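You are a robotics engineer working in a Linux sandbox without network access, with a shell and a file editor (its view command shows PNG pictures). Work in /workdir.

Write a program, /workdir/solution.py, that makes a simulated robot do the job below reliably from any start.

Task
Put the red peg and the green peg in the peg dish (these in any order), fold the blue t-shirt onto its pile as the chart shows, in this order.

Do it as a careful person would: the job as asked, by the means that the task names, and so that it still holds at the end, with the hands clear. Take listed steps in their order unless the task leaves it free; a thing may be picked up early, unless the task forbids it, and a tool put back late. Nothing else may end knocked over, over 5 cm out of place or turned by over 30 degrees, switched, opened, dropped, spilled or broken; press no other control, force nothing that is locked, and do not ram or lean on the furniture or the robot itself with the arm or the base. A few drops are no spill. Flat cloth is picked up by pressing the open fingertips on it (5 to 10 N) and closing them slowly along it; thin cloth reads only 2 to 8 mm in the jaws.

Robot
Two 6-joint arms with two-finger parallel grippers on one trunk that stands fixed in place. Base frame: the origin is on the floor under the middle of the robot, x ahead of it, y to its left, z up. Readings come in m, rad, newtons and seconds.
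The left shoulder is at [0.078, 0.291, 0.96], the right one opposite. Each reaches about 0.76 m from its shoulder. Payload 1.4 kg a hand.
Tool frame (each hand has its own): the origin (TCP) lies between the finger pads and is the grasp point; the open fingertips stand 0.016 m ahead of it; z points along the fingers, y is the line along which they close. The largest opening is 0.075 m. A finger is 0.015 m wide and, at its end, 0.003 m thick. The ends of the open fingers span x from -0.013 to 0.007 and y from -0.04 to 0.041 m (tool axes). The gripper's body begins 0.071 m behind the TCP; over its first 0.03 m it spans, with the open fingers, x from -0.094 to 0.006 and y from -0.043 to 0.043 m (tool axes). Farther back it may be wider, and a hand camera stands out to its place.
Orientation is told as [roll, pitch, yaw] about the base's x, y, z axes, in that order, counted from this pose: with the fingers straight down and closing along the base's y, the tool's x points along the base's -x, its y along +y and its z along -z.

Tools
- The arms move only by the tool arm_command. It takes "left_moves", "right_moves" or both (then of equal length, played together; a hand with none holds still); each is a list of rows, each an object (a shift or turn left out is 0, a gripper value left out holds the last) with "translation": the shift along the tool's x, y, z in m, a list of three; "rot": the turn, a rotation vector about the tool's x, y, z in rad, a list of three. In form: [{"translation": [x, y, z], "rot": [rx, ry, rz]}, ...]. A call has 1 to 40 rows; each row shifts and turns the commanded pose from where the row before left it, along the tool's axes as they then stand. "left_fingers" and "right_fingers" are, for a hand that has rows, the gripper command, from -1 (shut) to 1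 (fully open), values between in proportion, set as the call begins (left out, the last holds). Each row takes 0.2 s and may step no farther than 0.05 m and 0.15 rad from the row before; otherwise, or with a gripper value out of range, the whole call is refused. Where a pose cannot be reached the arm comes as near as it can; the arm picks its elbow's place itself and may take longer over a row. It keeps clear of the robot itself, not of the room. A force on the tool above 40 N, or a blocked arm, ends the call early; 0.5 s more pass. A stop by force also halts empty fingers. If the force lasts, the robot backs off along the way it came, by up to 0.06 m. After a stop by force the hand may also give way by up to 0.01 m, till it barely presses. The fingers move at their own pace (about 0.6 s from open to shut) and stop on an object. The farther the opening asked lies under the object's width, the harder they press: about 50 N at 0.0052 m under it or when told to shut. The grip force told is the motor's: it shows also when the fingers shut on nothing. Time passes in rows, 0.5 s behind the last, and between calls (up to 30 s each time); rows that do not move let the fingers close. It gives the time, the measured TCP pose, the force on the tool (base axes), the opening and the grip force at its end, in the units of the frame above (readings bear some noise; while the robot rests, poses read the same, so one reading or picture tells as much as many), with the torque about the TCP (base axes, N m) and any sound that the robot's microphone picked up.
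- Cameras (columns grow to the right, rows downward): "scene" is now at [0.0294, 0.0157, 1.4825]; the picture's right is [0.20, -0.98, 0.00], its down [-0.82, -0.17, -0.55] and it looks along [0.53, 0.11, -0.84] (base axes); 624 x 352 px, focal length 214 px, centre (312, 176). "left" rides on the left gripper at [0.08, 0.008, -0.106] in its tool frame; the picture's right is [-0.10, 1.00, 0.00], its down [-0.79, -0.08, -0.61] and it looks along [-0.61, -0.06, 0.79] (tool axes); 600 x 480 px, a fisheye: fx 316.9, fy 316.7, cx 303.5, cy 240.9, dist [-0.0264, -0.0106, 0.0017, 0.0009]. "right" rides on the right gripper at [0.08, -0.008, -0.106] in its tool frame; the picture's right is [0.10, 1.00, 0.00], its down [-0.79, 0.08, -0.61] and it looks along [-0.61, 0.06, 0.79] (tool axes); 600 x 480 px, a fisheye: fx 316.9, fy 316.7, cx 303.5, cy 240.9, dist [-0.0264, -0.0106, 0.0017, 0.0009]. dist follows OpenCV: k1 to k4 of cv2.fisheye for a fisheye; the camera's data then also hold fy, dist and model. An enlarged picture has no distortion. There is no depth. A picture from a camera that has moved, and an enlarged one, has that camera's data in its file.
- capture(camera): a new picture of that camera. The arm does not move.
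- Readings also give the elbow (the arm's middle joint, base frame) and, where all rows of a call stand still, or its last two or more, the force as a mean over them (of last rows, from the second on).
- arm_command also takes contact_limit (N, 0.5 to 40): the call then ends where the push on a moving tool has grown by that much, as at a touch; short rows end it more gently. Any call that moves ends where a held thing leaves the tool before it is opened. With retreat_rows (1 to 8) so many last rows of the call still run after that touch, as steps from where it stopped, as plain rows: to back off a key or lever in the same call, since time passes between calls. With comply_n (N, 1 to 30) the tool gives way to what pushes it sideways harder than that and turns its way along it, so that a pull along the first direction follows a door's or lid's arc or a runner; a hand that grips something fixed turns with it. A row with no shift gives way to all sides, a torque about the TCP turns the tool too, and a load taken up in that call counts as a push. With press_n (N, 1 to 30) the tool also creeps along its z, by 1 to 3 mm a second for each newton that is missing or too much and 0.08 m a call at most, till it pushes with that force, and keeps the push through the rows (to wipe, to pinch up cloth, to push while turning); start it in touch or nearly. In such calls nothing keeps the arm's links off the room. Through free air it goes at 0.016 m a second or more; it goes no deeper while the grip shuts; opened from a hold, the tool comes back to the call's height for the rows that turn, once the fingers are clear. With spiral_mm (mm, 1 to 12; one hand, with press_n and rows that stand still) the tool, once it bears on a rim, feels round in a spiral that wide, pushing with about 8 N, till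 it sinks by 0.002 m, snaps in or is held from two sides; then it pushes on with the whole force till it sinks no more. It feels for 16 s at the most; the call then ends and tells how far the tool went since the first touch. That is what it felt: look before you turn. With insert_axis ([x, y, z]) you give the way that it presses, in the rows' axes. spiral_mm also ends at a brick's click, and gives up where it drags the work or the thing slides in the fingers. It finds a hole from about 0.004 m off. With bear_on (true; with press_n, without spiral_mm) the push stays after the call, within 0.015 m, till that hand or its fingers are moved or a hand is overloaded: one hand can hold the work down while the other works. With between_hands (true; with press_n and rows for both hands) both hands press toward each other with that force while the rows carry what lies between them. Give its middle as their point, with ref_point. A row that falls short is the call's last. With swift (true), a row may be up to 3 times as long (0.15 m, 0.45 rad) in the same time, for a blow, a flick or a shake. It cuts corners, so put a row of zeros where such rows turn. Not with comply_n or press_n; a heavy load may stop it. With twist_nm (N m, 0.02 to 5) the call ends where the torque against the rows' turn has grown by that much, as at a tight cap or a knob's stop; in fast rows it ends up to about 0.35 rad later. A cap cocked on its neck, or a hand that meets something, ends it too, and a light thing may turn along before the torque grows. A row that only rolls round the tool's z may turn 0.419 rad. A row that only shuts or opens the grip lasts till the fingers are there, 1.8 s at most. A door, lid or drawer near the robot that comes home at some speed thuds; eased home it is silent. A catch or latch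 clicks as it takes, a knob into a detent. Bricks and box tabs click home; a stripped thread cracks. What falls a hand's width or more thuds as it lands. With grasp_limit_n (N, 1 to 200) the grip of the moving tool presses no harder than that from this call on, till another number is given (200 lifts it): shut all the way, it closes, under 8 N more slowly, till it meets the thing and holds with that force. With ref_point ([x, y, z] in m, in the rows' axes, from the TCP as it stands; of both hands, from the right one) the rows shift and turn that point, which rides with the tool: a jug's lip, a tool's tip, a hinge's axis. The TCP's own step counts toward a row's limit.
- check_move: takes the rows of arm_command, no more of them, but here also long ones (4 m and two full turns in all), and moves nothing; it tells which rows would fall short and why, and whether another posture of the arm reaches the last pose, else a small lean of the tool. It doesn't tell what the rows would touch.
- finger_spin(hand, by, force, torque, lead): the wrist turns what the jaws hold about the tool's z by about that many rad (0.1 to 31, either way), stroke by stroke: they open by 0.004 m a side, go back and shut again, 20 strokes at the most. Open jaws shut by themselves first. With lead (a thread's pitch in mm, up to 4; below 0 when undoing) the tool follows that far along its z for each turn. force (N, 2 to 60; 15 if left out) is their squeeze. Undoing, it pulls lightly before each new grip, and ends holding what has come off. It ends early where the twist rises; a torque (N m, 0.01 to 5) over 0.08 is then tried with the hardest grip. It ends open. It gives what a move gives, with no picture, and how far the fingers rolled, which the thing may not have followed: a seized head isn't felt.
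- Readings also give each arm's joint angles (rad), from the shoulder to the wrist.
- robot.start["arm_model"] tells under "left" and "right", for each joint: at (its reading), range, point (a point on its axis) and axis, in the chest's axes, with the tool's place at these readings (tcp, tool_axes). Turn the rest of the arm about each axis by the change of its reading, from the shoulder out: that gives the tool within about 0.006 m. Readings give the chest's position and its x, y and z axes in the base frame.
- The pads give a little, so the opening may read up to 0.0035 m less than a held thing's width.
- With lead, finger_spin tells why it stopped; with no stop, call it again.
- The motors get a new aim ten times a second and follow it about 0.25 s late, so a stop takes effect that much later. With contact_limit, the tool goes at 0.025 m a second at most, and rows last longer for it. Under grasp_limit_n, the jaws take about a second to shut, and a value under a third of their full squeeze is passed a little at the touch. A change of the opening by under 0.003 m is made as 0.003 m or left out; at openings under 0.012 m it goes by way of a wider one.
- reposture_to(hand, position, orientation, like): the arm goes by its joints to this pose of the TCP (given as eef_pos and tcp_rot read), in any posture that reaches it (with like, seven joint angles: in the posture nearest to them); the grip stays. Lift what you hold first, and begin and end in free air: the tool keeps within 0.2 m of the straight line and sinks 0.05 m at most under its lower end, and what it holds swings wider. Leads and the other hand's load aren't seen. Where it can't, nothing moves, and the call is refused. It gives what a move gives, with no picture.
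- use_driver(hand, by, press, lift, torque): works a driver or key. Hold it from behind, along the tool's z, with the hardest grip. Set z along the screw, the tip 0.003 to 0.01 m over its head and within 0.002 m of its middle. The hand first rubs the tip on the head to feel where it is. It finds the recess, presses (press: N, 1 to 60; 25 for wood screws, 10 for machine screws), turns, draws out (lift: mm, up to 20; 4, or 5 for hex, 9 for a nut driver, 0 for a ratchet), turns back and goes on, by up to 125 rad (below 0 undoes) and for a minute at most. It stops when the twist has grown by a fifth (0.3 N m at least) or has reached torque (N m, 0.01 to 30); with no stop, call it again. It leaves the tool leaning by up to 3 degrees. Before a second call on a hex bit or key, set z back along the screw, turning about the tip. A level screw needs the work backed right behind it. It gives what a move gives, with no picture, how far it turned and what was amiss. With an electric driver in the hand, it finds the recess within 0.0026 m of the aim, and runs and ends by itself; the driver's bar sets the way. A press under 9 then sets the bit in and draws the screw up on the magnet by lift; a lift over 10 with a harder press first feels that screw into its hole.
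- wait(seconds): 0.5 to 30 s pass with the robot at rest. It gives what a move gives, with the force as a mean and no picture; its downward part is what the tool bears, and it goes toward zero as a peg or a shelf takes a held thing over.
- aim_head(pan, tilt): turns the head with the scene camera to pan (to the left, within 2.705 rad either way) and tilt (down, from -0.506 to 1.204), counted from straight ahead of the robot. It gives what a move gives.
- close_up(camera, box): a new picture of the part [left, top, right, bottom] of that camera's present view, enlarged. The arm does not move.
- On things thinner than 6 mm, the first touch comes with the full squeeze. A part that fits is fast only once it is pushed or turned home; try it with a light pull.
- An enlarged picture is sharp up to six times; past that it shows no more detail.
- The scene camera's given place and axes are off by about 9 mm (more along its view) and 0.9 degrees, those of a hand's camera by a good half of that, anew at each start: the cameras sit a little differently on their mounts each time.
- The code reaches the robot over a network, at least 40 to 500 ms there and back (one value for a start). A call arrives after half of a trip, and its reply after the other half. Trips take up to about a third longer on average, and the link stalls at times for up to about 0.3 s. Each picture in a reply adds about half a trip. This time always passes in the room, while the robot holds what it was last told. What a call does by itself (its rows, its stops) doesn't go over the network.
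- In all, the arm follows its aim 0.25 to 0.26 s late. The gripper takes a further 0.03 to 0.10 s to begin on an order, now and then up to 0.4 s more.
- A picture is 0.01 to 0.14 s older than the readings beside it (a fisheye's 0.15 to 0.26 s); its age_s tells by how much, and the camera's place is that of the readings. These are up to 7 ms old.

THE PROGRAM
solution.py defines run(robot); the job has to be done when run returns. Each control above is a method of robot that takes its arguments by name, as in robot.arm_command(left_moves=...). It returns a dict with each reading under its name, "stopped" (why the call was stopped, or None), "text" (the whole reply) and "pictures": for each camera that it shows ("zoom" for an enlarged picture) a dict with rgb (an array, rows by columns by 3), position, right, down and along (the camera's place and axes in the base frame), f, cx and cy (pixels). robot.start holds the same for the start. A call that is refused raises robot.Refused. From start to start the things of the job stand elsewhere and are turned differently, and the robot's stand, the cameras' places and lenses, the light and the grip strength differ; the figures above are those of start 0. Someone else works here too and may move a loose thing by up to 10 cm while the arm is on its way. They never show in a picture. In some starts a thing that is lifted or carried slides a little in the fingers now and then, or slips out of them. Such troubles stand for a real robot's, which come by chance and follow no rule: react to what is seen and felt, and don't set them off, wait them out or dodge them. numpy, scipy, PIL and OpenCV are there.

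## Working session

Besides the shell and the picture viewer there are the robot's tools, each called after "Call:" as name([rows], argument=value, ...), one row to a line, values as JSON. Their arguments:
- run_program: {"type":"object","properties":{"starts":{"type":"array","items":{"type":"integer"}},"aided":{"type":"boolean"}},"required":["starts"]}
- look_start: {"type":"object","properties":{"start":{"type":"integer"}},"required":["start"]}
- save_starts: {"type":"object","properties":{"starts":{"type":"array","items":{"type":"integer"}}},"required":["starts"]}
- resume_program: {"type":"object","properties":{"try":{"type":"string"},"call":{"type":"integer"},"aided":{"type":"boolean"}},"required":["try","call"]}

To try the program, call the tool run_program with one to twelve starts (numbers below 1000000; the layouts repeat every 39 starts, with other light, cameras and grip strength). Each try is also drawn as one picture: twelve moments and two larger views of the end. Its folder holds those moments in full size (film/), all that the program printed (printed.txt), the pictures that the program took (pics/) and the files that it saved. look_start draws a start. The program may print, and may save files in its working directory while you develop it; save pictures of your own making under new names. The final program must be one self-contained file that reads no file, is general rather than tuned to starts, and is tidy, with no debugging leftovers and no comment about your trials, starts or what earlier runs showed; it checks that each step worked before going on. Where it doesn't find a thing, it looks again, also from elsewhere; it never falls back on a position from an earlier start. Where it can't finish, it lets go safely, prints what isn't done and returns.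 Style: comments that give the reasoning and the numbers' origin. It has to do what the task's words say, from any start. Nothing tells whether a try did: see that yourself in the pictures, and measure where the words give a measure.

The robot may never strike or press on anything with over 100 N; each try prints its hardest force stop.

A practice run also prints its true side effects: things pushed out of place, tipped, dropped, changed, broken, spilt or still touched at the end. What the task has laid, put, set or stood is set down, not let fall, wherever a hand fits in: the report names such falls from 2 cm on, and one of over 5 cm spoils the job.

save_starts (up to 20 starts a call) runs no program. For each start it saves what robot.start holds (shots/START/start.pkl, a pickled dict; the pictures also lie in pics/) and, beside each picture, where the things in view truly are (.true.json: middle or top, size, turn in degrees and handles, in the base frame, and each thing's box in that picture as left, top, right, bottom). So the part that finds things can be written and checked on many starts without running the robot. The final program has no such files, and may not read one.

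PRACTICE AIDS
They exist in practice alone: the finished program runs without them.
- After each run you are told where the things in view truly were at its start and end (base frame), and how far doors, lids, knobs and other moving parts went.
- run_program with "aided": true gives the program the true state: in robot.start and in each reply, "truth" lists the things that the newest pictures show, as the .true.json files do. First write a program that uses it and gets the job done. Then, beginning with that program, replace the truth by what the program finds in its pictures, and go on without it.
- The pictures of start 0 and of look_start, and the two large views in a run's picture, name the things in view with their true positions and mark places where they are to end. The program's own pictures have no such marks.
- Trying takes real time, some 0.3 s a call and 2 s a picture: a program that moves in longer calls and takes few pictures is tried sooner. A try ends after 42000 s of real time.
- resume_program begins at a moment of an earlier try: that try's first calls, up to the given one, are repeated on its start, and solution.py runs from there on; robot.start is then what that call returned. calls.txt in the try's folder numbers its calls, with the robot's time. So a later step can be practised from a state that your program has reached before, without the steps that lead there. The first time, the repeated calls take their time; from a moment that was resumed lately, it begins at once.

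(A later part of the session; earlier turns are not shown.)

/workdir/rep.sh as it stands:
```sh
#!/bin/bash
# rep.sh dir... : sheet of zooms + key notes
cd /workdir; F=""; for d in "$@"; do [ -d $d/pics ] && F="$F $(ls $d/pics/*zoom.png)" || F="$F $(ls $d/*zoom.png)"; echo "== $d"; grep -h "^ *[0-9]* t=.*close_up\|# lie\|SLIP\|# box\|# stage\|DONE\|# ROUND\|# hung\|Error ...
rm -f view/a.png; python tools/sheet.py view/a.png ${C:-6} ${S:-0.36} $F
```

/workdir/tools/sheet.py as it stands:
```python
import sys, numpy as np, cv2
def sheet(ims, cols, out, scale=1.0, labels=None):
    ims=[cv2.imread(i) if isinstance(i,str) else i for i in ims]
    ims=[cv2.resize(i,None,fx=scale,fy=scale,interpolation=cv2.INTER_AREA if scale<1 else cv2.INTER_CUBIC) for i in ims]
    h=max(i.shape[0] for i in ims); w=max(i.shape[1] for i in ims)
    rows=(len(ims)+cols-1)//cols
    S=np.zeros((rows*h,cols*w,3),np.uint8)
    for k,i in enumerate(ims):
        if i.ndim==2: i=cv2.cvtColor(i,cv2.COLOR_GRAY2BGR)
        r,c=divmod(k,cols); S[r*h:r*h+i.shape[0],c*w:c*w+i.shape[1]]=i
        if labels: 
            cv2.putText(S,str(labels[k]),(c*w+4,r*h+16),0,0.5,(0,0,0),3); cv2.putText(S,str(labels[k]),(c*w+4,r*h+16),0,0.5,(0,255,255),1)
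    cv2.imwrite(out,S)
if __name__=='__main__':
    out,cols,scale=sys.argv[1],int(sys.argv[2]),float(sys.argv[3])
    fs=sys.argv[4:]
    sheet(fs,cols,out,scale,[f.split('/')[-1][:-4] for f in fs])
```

View /workdir/view/s5.png

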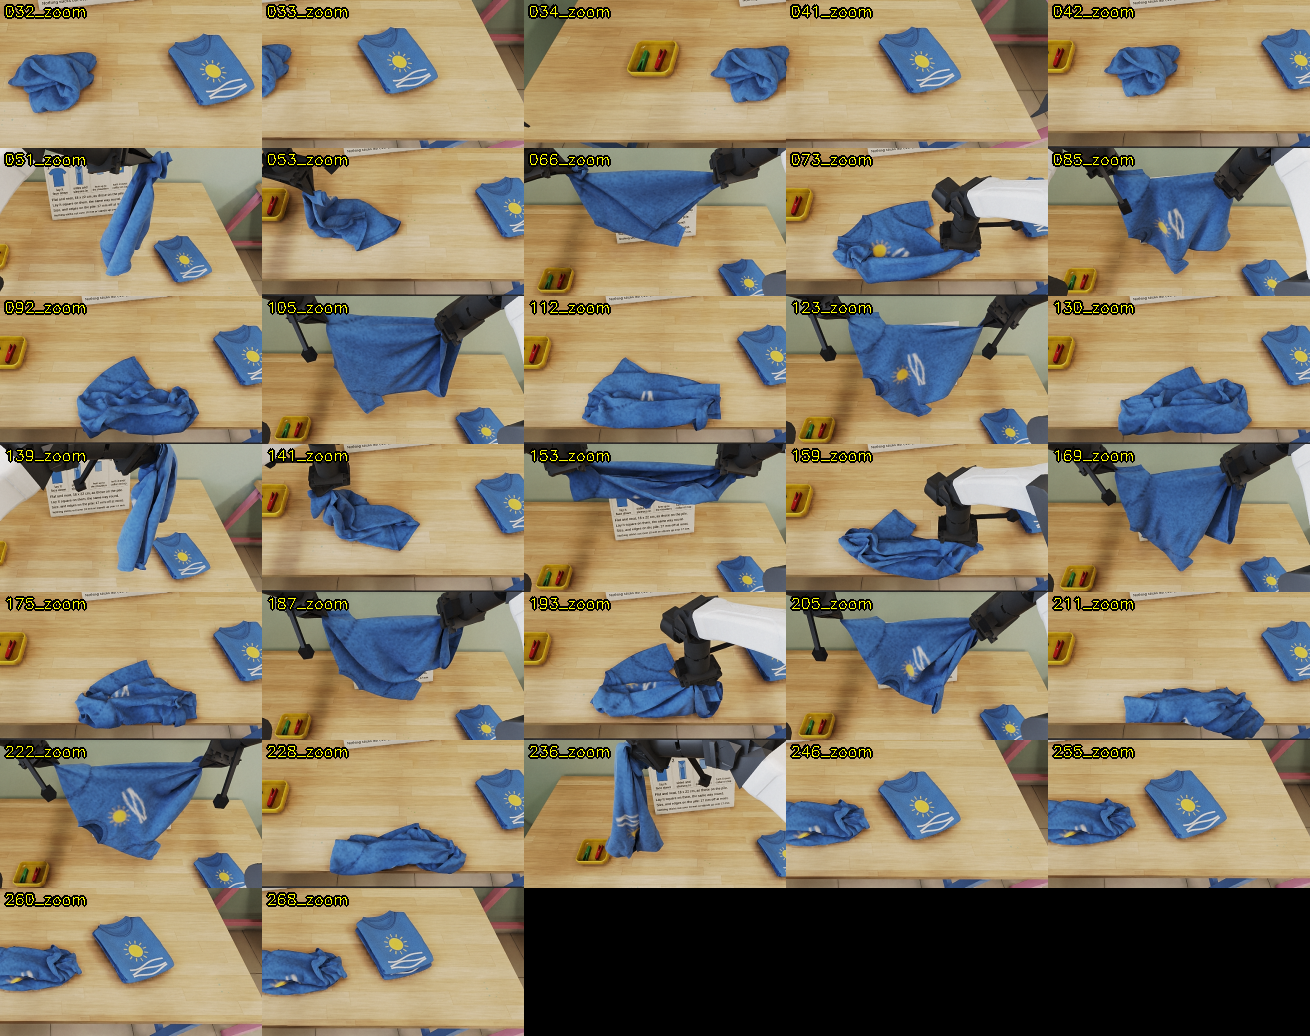

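View /workdir/view/s8.png

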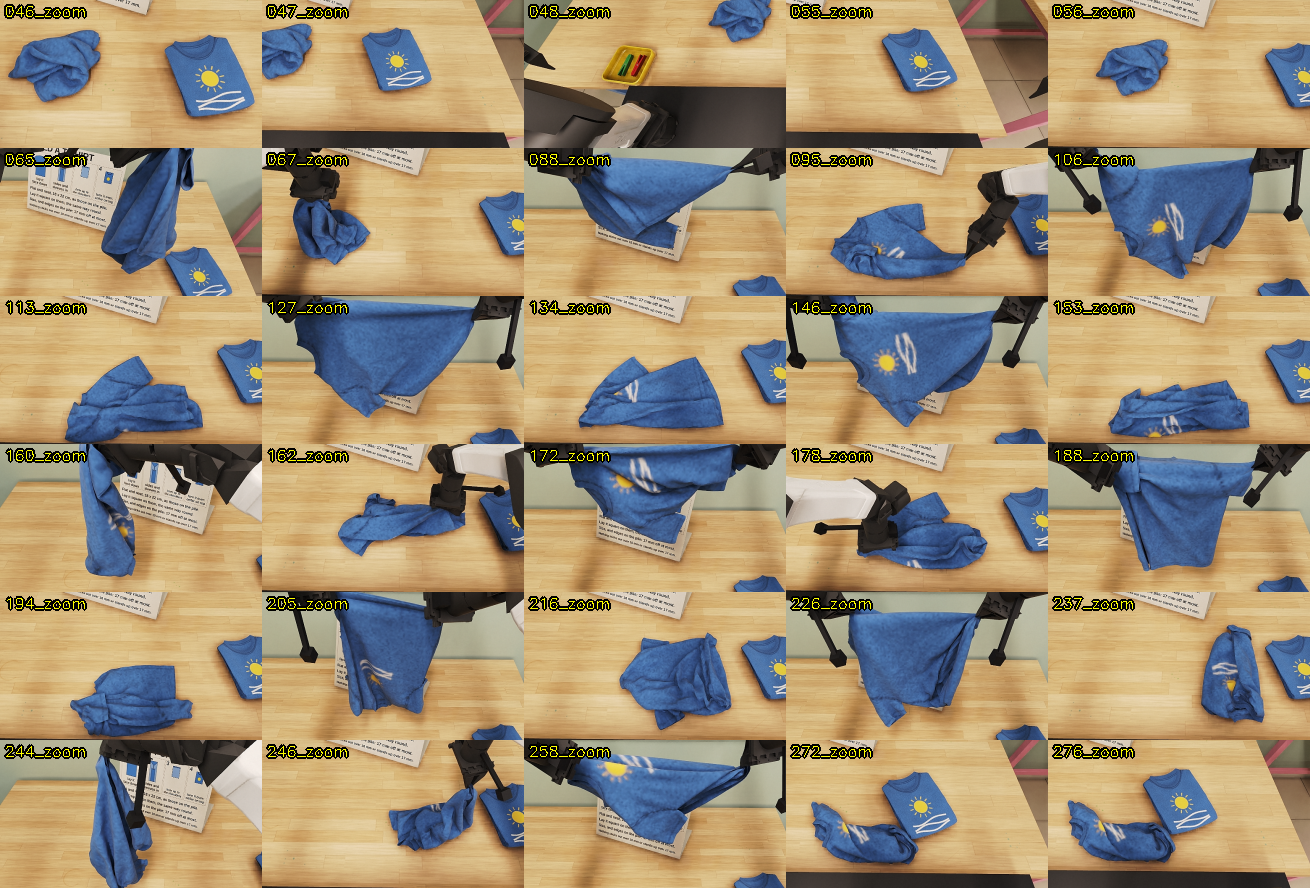

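View /workdir/view/s9.png

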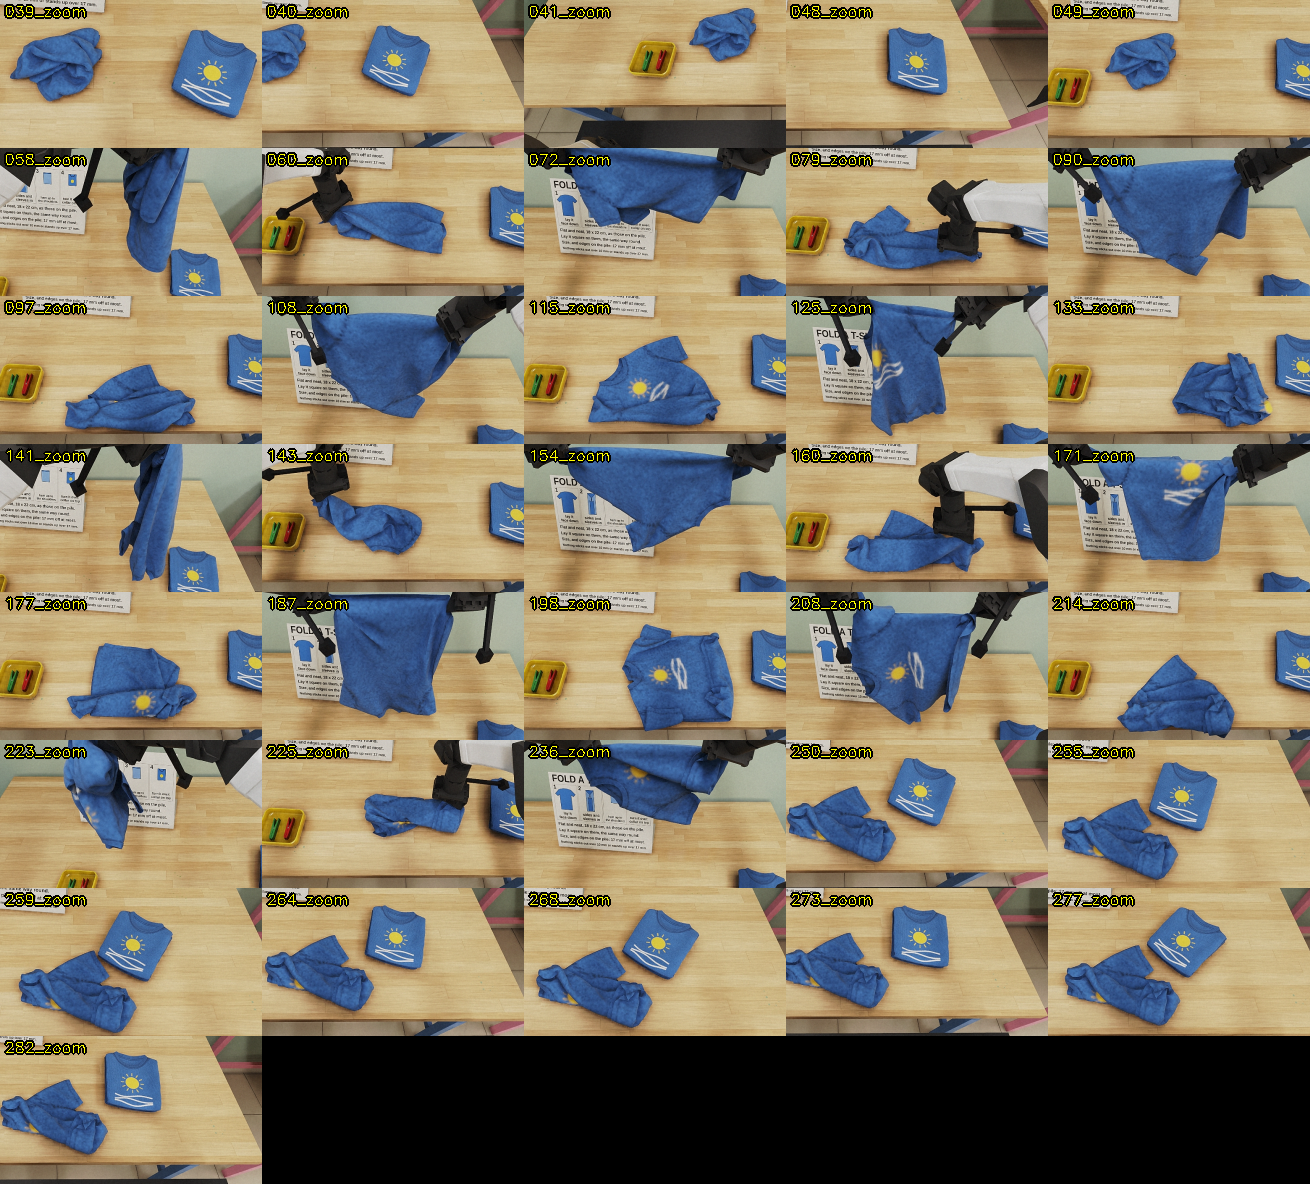

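```bash
cd /workdir; for s in 10 13 24 30; do C=6 S=0.35 W=2300 ./rep.sh runs/028_start$s; cp view/a.png view/s$s.png; done
```

```text
== runs/028_start10
 30| 31| 32|stage [0.38 0.  ] -0.0 cost 0.0243|drag goal [ 0.571 -0.41 ] 21.8608 cost 0.1659 -> 0.034| 39|drag goal [ 0.569 -0.409] 21.8608 cost 0.0393 -> 0.0337| 40|lie: misfit 0.0159 area 0.0351 flat False hem 1 turn -32.4008 straight 0.074 folds [ 0.021 -0.015] neat False|ROUND [np.int64(0)] area 0.0351|hung 0.282 median 0.17 low quarter 0.134 sun 0 spread 0.0| 47| 49|ROUND [np.int64(1)] area 0.0548|hung 0.254 median 0.144 low quarter 0.086 sun 0 spread 0.3835| 58| 64|ROUND [np.int64(0)] area 0.0565|hung 0.394 median 0.362 low quarter 0.058 sun 30 spread 0.2692| 72| 78|lie: misfit 0.0162 area 0.0789 flat False hem 1 turn 30.0803 straight 0.062 folds [0.258 0.098] neat False|ROUND [np.int64(0), np.int64(1)] area 0.0789|hung 0.478 median 0.358 low quarter 0.342 sun 0 spread 0.2433| 87| 93|lie: misfit 0.0113 area 0.065 flat False hem 1 turn 17.3893 straight 0.092 folds [ 0.123 -0.018] neat False|ROUND [np.int64(0), np.int64(1)] area 0.065|hung 0.426 median 0.39 low quarter 0.37 sun 0 spread 0.2442|102|112|lie: misfit 0.0111 area 0.1121 flat False hem 1 turn -2.1772 straight 0.2 folds [0.107 0.191] neat False|ROUND [np.int64(0)] area 0.1121|hung 0.558 median 0.55 low quarter 0.322 sun 0 spread 0.0|119|121|ROUND [np.int64(1)] area 0.0492|hung 0.29 median 0.174 low quarter 0.034 sun 0 spread 0.5068|132|138|ROUND [np.int64(0)] area 0.068|hung 0.382 median 0.31 low quarter 0.058 sun 27 spread 0.3477|148|154|lie: misfit 0.0151 area 0.0914 flat False hem 0 turn -43.9172 straight 0.018 folds [0.108 0.155] neat False|ROUND [np.int64(0), np.int64(1)] area 0.0914|hung 0.346 median 0.276 low quarter 0.234 sun 0 spread 0.2753|164|170|ROUND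 [np.int64(0)] area 0.0476|hung 0.302 median 0.278 low quarter 0.09 sun 42 spread 0.2864|179|185|ROUND [np.int64(1)] area 0.0655|hung 0.394 median 0.314 low quarter 0.258 sun 0 spread 0.2863|194|200|lie: misfit 0.0132 area 0.0887 flat False hem 0 turn 4.6983 straight 0.25 folds [0.096 0.11 ] neat False|ROUND [np.int64(0), np.int64(1)] area 0.0887|hung 0.41 median 0.302 low quarter 0.25 sun 79 spread 0.2257|210|    raise Trouble('the shirt could not be spread out')|<run_path>.Trouble: the shirt could not be spread out|push pile side 1 slant -0.25 way 0.1669 turn 0.0 expect [ 0.548 -0.233] hand 1 opening 0.0155 short None|219|push pile side

== runs/028_start13
 67| 68| 69|stage [0.38 0.  ] -0.0 cost 0.0243|drag goal [ 0.424 -0.382] 1.371 cost 0.1935 -> 0.04| 75|drag goal [ 0.423 -0.381] 1.371 cost 0.0426 -> 0.0397| 76|lie: misfit 0.0159 area 0.0345 flat False hem 1 turn -28.0749 straight 0.074 folds [ 0.017 -0.013] neat False|ROUND [np.int64(0)] area 0.0345|hung 0.282 median 0.23 low quarter 0.214 sun 0 spread 0.0| 83| 85|ROUND [np.int64(1)] area 0.0454|hung 0.206 median 0.134 low quarter 0.11 sun 0 spread 0.3586| 93| 99|ROUND [np.int64(0)] area 0.0493|hung 0.398 median 0.272 low quarter 0.166 sun 0 spread 0.3798|108|114|lie: misfit 0.0137 area 0.0751 flat False hem 1 turn -40.6514 straight 0.05 folds [-0.004  0.162] neat False|ROUND [np.int64(0), np.int64(1)] area 0.0751|hung 0.486 median 0.362 low quarter 0.254 sun 0 spread 0.2048|123|129|lie: misfit 0.0149 area 0.0517 flat False hem 0 turn 33.8332 straight 0.048 folds [-0.013  0.113] neat False|ROUND [np.int64(0), np.int64(1)] area 0.0517|hung 0.49 median 0.45 low quarter 0.438 sun 0 spread 0.1904|138|145|lie: misfit 0.0117 area 0.0697 flat False hem 0 turn 14.2094 straight 0.128 folds [ 0.1   -0.008] neat False|ROUND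 [np.int64(1)] area 0.0697|hung 0.494 median 0.406 low quarter 0.218 sun 0 spread 0.0|152|154|ROUND [np.int64(0)] area 0.0374|hung 0.286 median 0.134 low quarter 0.07 sun 0 spread 0.3964|164|170|ROUND [np.int64(1)] area 0.0409|hung 0.414 median 0.37 low quarter 0.13 sun 68 spread 0.3231|179|189|lie: misfit 0.0109 area 0.1011 flat False hem 0 turn -10.5138 straight 0.198 folds [0.161 0.132] neat False|ROUND [np.int64(0), np.int64(1)] area 0.1011|hung 0.426 median 0.338 low quarter 0.318 sun 0 spread 0.2764|198|207|lie: misfit 0.0099 area 0.0813 flat False hem 1 turn 51.3084 straight 0.028 folds [0.085 0.223] neat False|ROUND [np.int64(0), np.int64(1)] area 0.0813|hung 0.434 median 0.294 low quarter 0.142 sun 69 spread 0.3359|217|223|lie: misfit 0.0137 area 0.0721 flat False hem 0 turn 17.0455 straight 0.214 folds [-0.014  0.093] neat False|ROUND [np.int64(0)] area 0.0721|hung 0.386 median 0.138 low quarter 0.0 sun 0 spread 0.0|230|232|ROUND [np.int64(1)] area 0.0373|hung 0.302 median 0.146 low quarter 0.0 sun 0 spread 0.418|241|    raise Trouble('the shirt could not be spread out')|<run_path>.Trouble: the shirt could not be spread out|push pile side 1

== runs/028_start24
 28| 29| 30|stage [0.4 0. ] -0.0 cost 0.0492|drag goal [ 0.567 -0.408] -18.6247 cost 0.1641 -> 0.034| 36|drag goal [ 0.569 -0.399] -15.0437 cost 0.0356 -> 0.0334| 37|lie: misfit 0.0129 area 0.0374 flat False hem 1 turn -4.6696 straight 0.096 folds [0.035 0.069] neat False|ROUND [np.int64(0)] area 0.0374|hung 0.506 median 0.482 low quarter 0.43 sun 0 spread 0.0| 44| 46|ROUND [np.int64(1)] area 0.0406|hung 0.238 median 0.136 low quarter 0.062 sun 0 spread 0.4577| 59| 65|ROUND [np.int64(0)] area 0.0528|hung 0.45 median 0.402 low quarter 0.362 sun 0 spread 0.2859| 74| 81|lie: misfit 0.0124 area 0.1066 flat False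 hem 1 turn 4.2972 straight 0.164 folds [0.177 0.114] neat False|ROUND [np.int64(0), np.int64(1)] area 0.1066|hung 0.434 median 0.32 low quarter 0.31 sun 0 spread 0.2647| 90| 96|    raise Trouble('the shirt is not in sight')|<run_path>.Trouble: the shirt is not in sight|push pile side 1 slant 0.25 way 0.1266 turn -10.883 expect [ 0.56  -0.272] hand 1 opening 0.075 short None|101|push pile side 1 slant 0.25 way 0.0729 turn 0.0 expect [ 0.586 -0.209] hand 1 opening 0.075 short 0.0066|105|push pile side 3 slant -0.125 way 0.0318 turn 2.7354 expect [ 0.588 -0.244] hand 0 opening 0.0155 short None|109|ALL DONE ['the shirt onto its pile']|

== runs/028_start30
 30| 31| 32|stage [ 0.39  -0.015] -0.0 cost 0.0445| 33|push dish side 0 slant 0.0 way 0.0961 turn 0.0 expect [0.439 0.355] hand 0 opening 0.075 short None| 37| 38|lie: misfit 0.0134 area 0.0343 flat False hem 1 turn 15.8709 straight 0.094 folds [0.03  0.039] neat False|ROUND [np.int64(0)] area 0.0343|hung 0.374 median 0.242 low quarter 0.158 sun 0 spread 0.0| 45| 47|ROUND [np.int64(1)] area 0.0553|hung 0.25 median 0.162 low quarter 0.062 sun 0 spread 0.4221| 56| 62|ROUND [np.int64(0)] area 0.0603|hung 0.43 median 0.402 low quarter 0.082 sun 0 spread 0.2847| 71| 92|lie: misfit 0.0105 area 0.0875 flat False hem 0 turn 5.529 straight 0.194 folds [0.124 0.049] neat False|ROUND [np.int64(0), np.int64(1)] area 0.0875|hung 0.39 median 0.29 low quarter 0.286 sun 0 spread 0.3952|102|108|    raise Trouble('the shirt is not in sight')|<run_path>.Trouble: the shirt is not in sight|push dish side 2 slant 0.0 way 0.0729 turn 0.0 expect [0.421 0.272] hand 0 opening 0.075 short None|113|push dish side 2 slant 0.125 way 0.0183 turn 3.149 expect [0.419 0.26 ] hand 0 opening 0.075 short 0.0058|117|ALL DONE ['the shirt onto its pile']|
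```

View /workdir/view/s10.png

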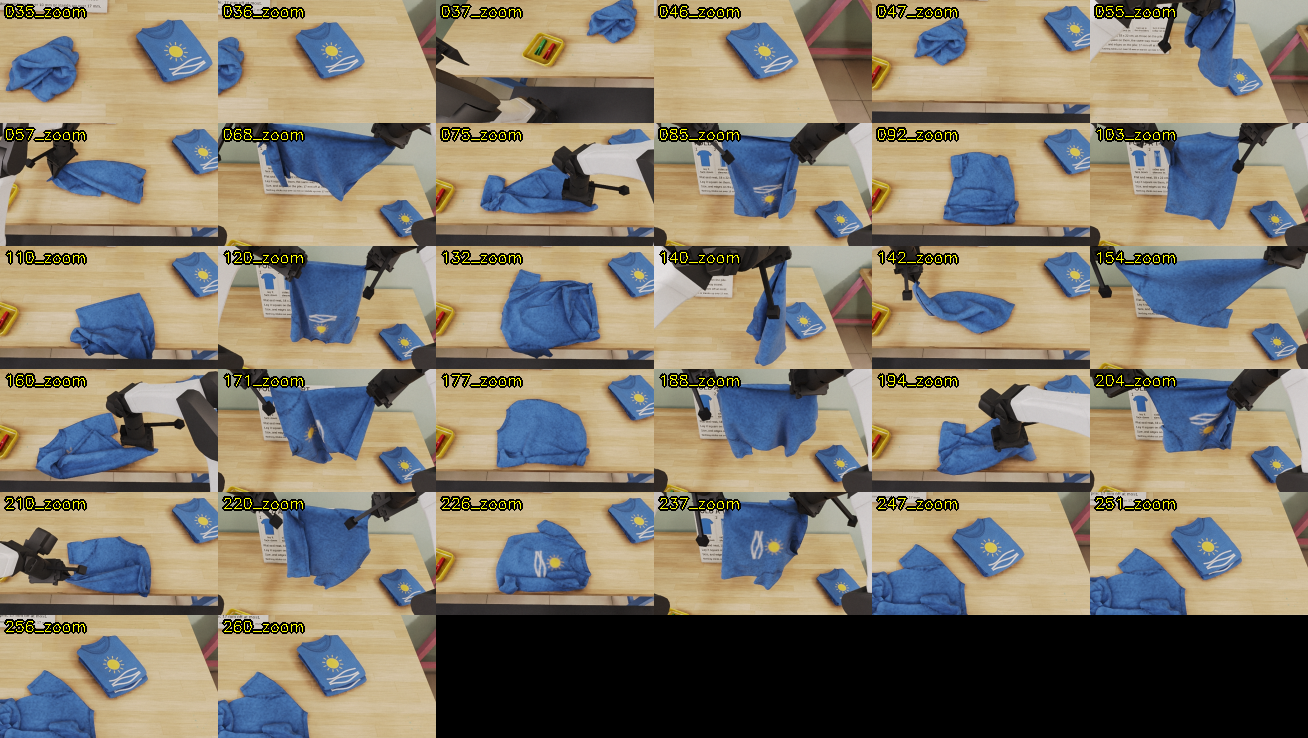

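View /workdir/view/s13.png

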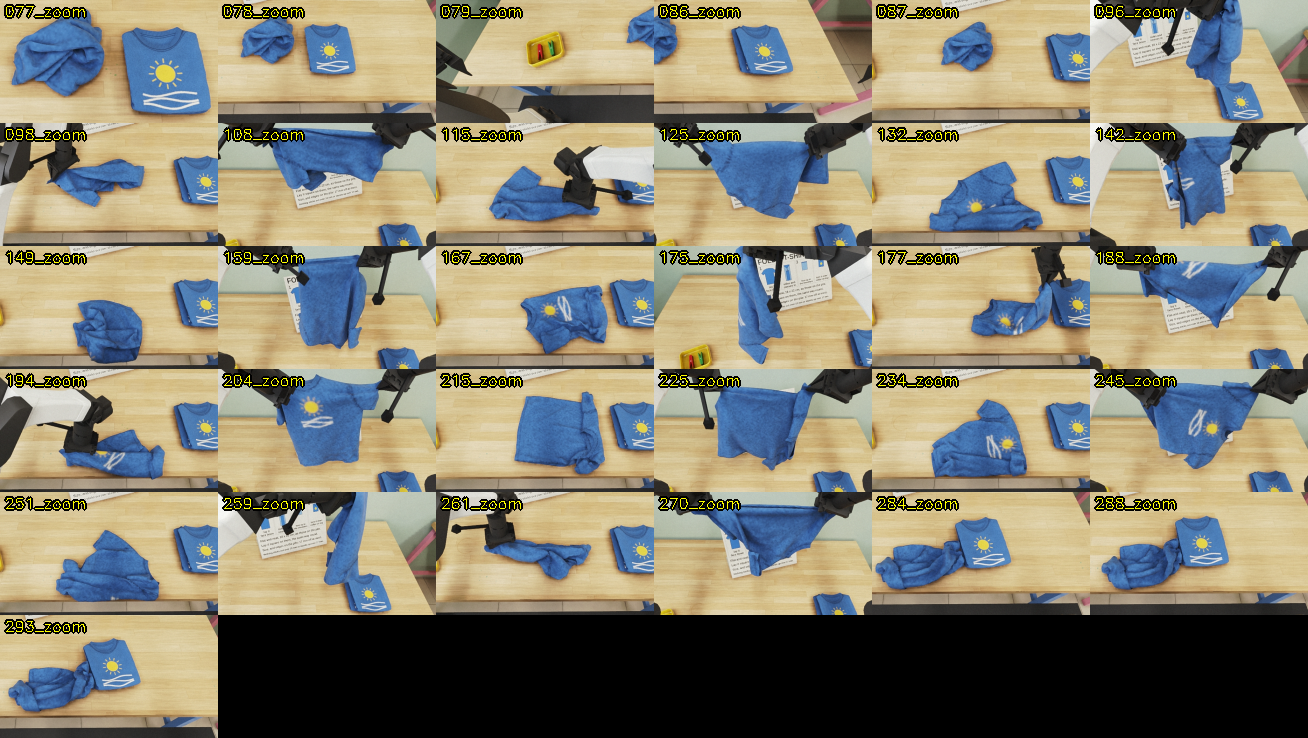

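View /workdir/view/s24.png

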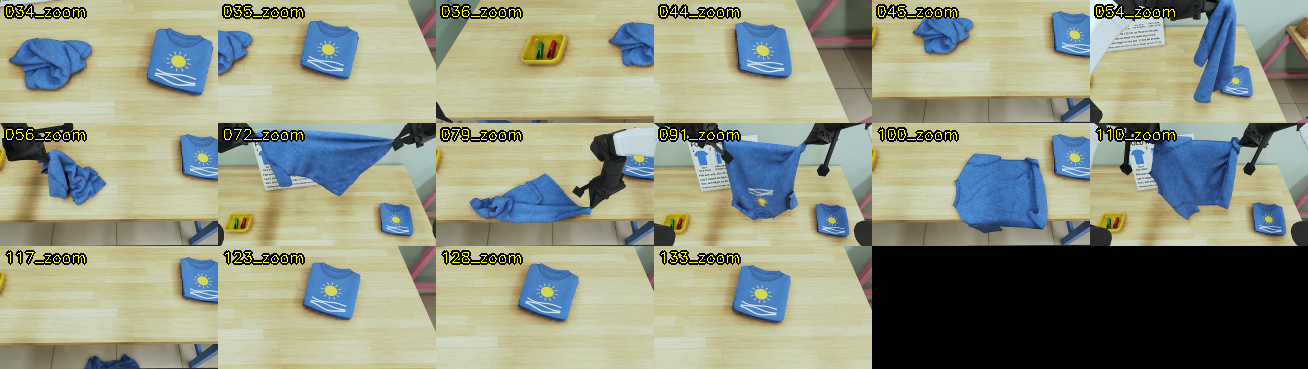

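View /workdir/view/s30.png

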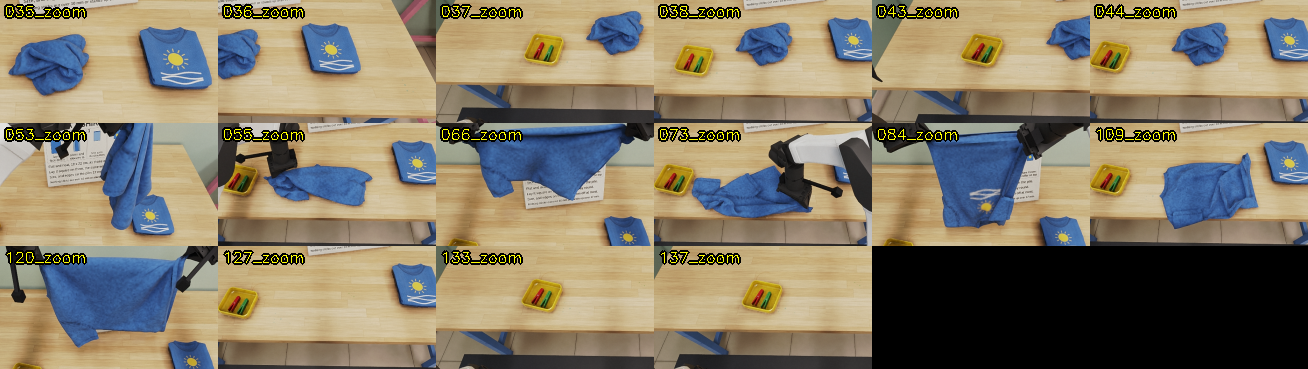

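```bash
cd /workdir; grep -n "" runs/028_start30/log.txt | sed -n '/ 92 t=/,/111 t=/p' | grep -v "lag mm" | cut -c1-420; ls runs/028_start30/film; cat runs/028_start30/printed.txt | tail
```

```text
307: 92 t=None cpu 0.0 real 1 close_up camera=scene box=[173, 121, 462, 277]
308:   # TRUE seen {'own_corners': [[0.579, -0.23, 0.756], [0.361, -0.222, 0.759], [0.287, 0.082, 0.753], [0.505, 0.016, 0.745]], 'neck': [0.42, 0.128, 0.742], 'lies_open': 0.61, 'top_z': 0.788, 'size': None, 'centre': [0.411, -0.058, 0.748], 'yaw': None} tips [0.163 0.476 1.025] [ 0.162 -0.473  1.024]
309:   # lie: misfit 0.0105 area 0.0875 flat False hem 0 turn 5.529 straight 0.194 folds [0.124 0.049] neat False
310:   # ROUND [np.int64(0), np.int64(1)] area 0.0875
311:   # transit fault -0.0
312: 93 t=118.2 cpu 0.3 real 7 arm_command left_moves=8 left_fingers=0.07 right_moves=8 right_fingers=0.07 swift=True
313:      l p=[0.484 0.09  0.824] F=[-8.1, 3.1, -0.6] w=0.0398
314:      r p=[ 0.546 -0.22   0.824] F=[6.3, 1.4, -0.2] w=0.0396
316: 94 t=None cpu 0.0 real 2 capture camera=left
317:   # mount 0 [-5.416  0.023  8.028]
318:   # shift [ 0.024 -0.008] misfit 0.0303
319:   # hover 0 [0.476 0.11 ] closing 100.3048 tilt 0.0
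320: 95 t=None cpu 0.1 real 2 capture camera=right
321:   # mount 1 [ 2.628  2.885 -3.752]
322:   # shift [ 0.005 -0.005] misfit 0.0484
323:   # hover 1 [ 0.55  -0.222] closing 64.9822 tilt 0.075
324:   # press fault 0.0004
325: 96 t=120.6 cpu 0.1 real 41 arm_command left_moves=7 right_moves=7
326:      l p=[0.5   0.1   0.758] F=[4.3, -1.6, 8.4] w=0.0398
327:      r p=[ 0.55  -0.227  0.756] F=[1.9, 0.7, 7.3] w=0.0396
329: 97 t=121.8 cpu 0.0 real 42 arm_command left_moves=3 left_fingers=-1.0 right_moves=3 right_fingers=-1.0
330:      l p=[0.499 0.098 0.757] F=[2.8, -1.6, 8.7] w=0.0024
331:      r p=[ 0.551 -0.228  0.756] F=[5.2, 0.1, 9.3] w=0.0041
333:   # lead fault 0.0008
334: 98 t=123.9 cpu 0.0 real 67 arm_command left_moves=7 right_moves=7 swift=True
335:      l p=[0.544 0.145 1.228] F=[1.7, -0.6, 2.2] w=0.0024
336:      r p=[ 0.543 -0.185  1.232] F=[3.9, -0.2, 2.5] w=0.0038
338:   # lead fault 0.0007
339: 99 t=124.9 cpu 0.0 real 31 arm_command left_moves=1 right_moves=1 swift=True
340:      l p=[0.545 0.166 1.221] F=[1.3, -1.1, 1.4] w=0.0024
341:      r p=[ 0.545 -0.211  1.226] F=[1.9, 1.6, 3.2] w=0.0041
343:   # spread 0.3293 gain 0.0445
344:   # lead fault 0.0007
345:100 t=125.8 cpu 0.0 real 26 arm_command left_moves=1 right_moves=1 swift=True
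346:      l p=[0.544 0.178 1.223] F=[4.7, -4.8, 5.0] w=0.0024
347:      r p=[ 0.546 -0.221  1.22 ] F=[-1.4, 2.0, -3.3] w=0.0041
349:   # spread 0.3737 gain 0.0214
350:101 t=None cpu 0.0 real 3 capture camera=scene
351:   # hung 0.39 median 0.29 low quarter 0.286 sun 0 spread 0.3952
352:102 t=None cpu 0.0 real 4 close_up camera=scene box=[166, 7, 474, 181]
353:   # TRUE hung {'own_corners': [[0.56, -0.234, 1.234], [0.511, -0.219, 0.97], [0.516, 0.118, 0.878], [0.583, 0.06, 1.087]], 'neck': [0.546, 0.182, 1.134], 'lies_open': 0.16, 'top_z': 1.241, 'size': None, 'centre': [0.541, -0.007, 1.093], 'yaw': None} tips [0.558 0.175 1.215] [ 0.56  -0.22   1.211]
354:   # lead fault 0.0009
355:103 t=128.8 cpu 0.1 real 93 arm_command left_moves=11 right_moves=11 swift=True
356:      l p=[0.301 0.164 0.825] F=[0.2, -1.0, 1.7] w=0.0024
357:      r p=[ 0.3   -0.209  0.825] F=[-1.4, -0.7, 0.6] w=0.0038
359:   # lead fault 0.0002
360:104 t=129.6 cpu 0.0 real 25 arm_command left_moves=1 right_moves=1 swift=True
361:      l p=[0.301 0.162 0.776] F=[-0.2, -0.3, 2.0] w=0.0024
362:      r p=[ 0.299 -0.206  0.776] F=[0.4, 0.2, 2.2] w=0.0038
364:105 t=130.8 cpu 0.0 real 35 arm_command left_moves=3 left_fingers=0.07 right_moves=3 right_fingers=0.07
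365:      l p=[0.299 0.163 0.776] F=[0.6, -1.0, 0.8] w=0.0403
366:      r p=[ 0.298 -0.206  0.776] F=[1.2, -0.2, 0.5] w=0.0398
368:   # lead fault 0.0007
369:106 t=131.9 cpu 0.0 real 33 arm_command left_moves=2 right_moves=2
370:      l p=[0.302 0.163 0.825] F=[2.3, -1.5, -2.0] w=0.0403
371:      r p=[ 0.302 -0.206  0.826] F=[1.1, 0.6, -0.8] w=0.0398
373:   # transit fault -0.0
374:107 t=133.7 cpu 0.0 real 30 arm_command left_moves=6 right_moves=6 swift=True
375:      l p=[0.161 0.47  1.04 ] F=[0.3, -0.6, -2.0] w=0.0403
376:      r p=[ 0.163 -0.471  1.04 ] F=[-0.1, 1.3, -1.9] w=0.0398
378:108 t=None cpu 0.0 real 3 close_up camera=scene box=[173, 121, 462, 277]
379:109 t=None cpu 0.1 real 4 capture camera=scene
380:   # Traceback (most recent call last):
381:  File "solution.py", line 1707, in run
382:    fold_shirt(body, stage)
383:    ~~~~~~~~~~^^^^^^^^^^^^^
384:  File "solution.py", line 1691, in fold_shirt
385:    spread_out(body, stage)
386:    ~~~~~~~~~~^^^^^^^^^^^^^
387:  File "solution.py", line 1517, in spread_out
388:    cloth = stage.shirt()
389:  File "solution.py", line 1340, in shirt
390:    raise Trouble('the shirt is not in sight')
391:<run_path>.Trouble: the shirt is not in sight
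392:
393:   # push dish side 2 slant 0.0 way 0.0729 turn 0.0 expect [0.421 0.272] hand 0 opening 0.075 short None
394:   # transit fault -0.0
395:110 t=135.8 cpu 0.3 real 30 arm_command left_moves=5 left_fingers=1.0 swift=True
396:      l p=[0.46  0.444 0.821] F=[-5.6, -2.2, -0.6] w=0.0749
398:   # lead fault 0.0008
399:111 t=139.4 cpu 0.0 real 64 arm_command left_moves=15
00_0s.png
01_16s.png
02_25s.png
03_38s.png
04_59s.png
05_65s.png
06_77s.png
07_89s.png
08_102s.png
09_122s.png
10_134s.png
11_148s.png
Not done: the shirt onto its pile, since the shirt is not in sight.
```

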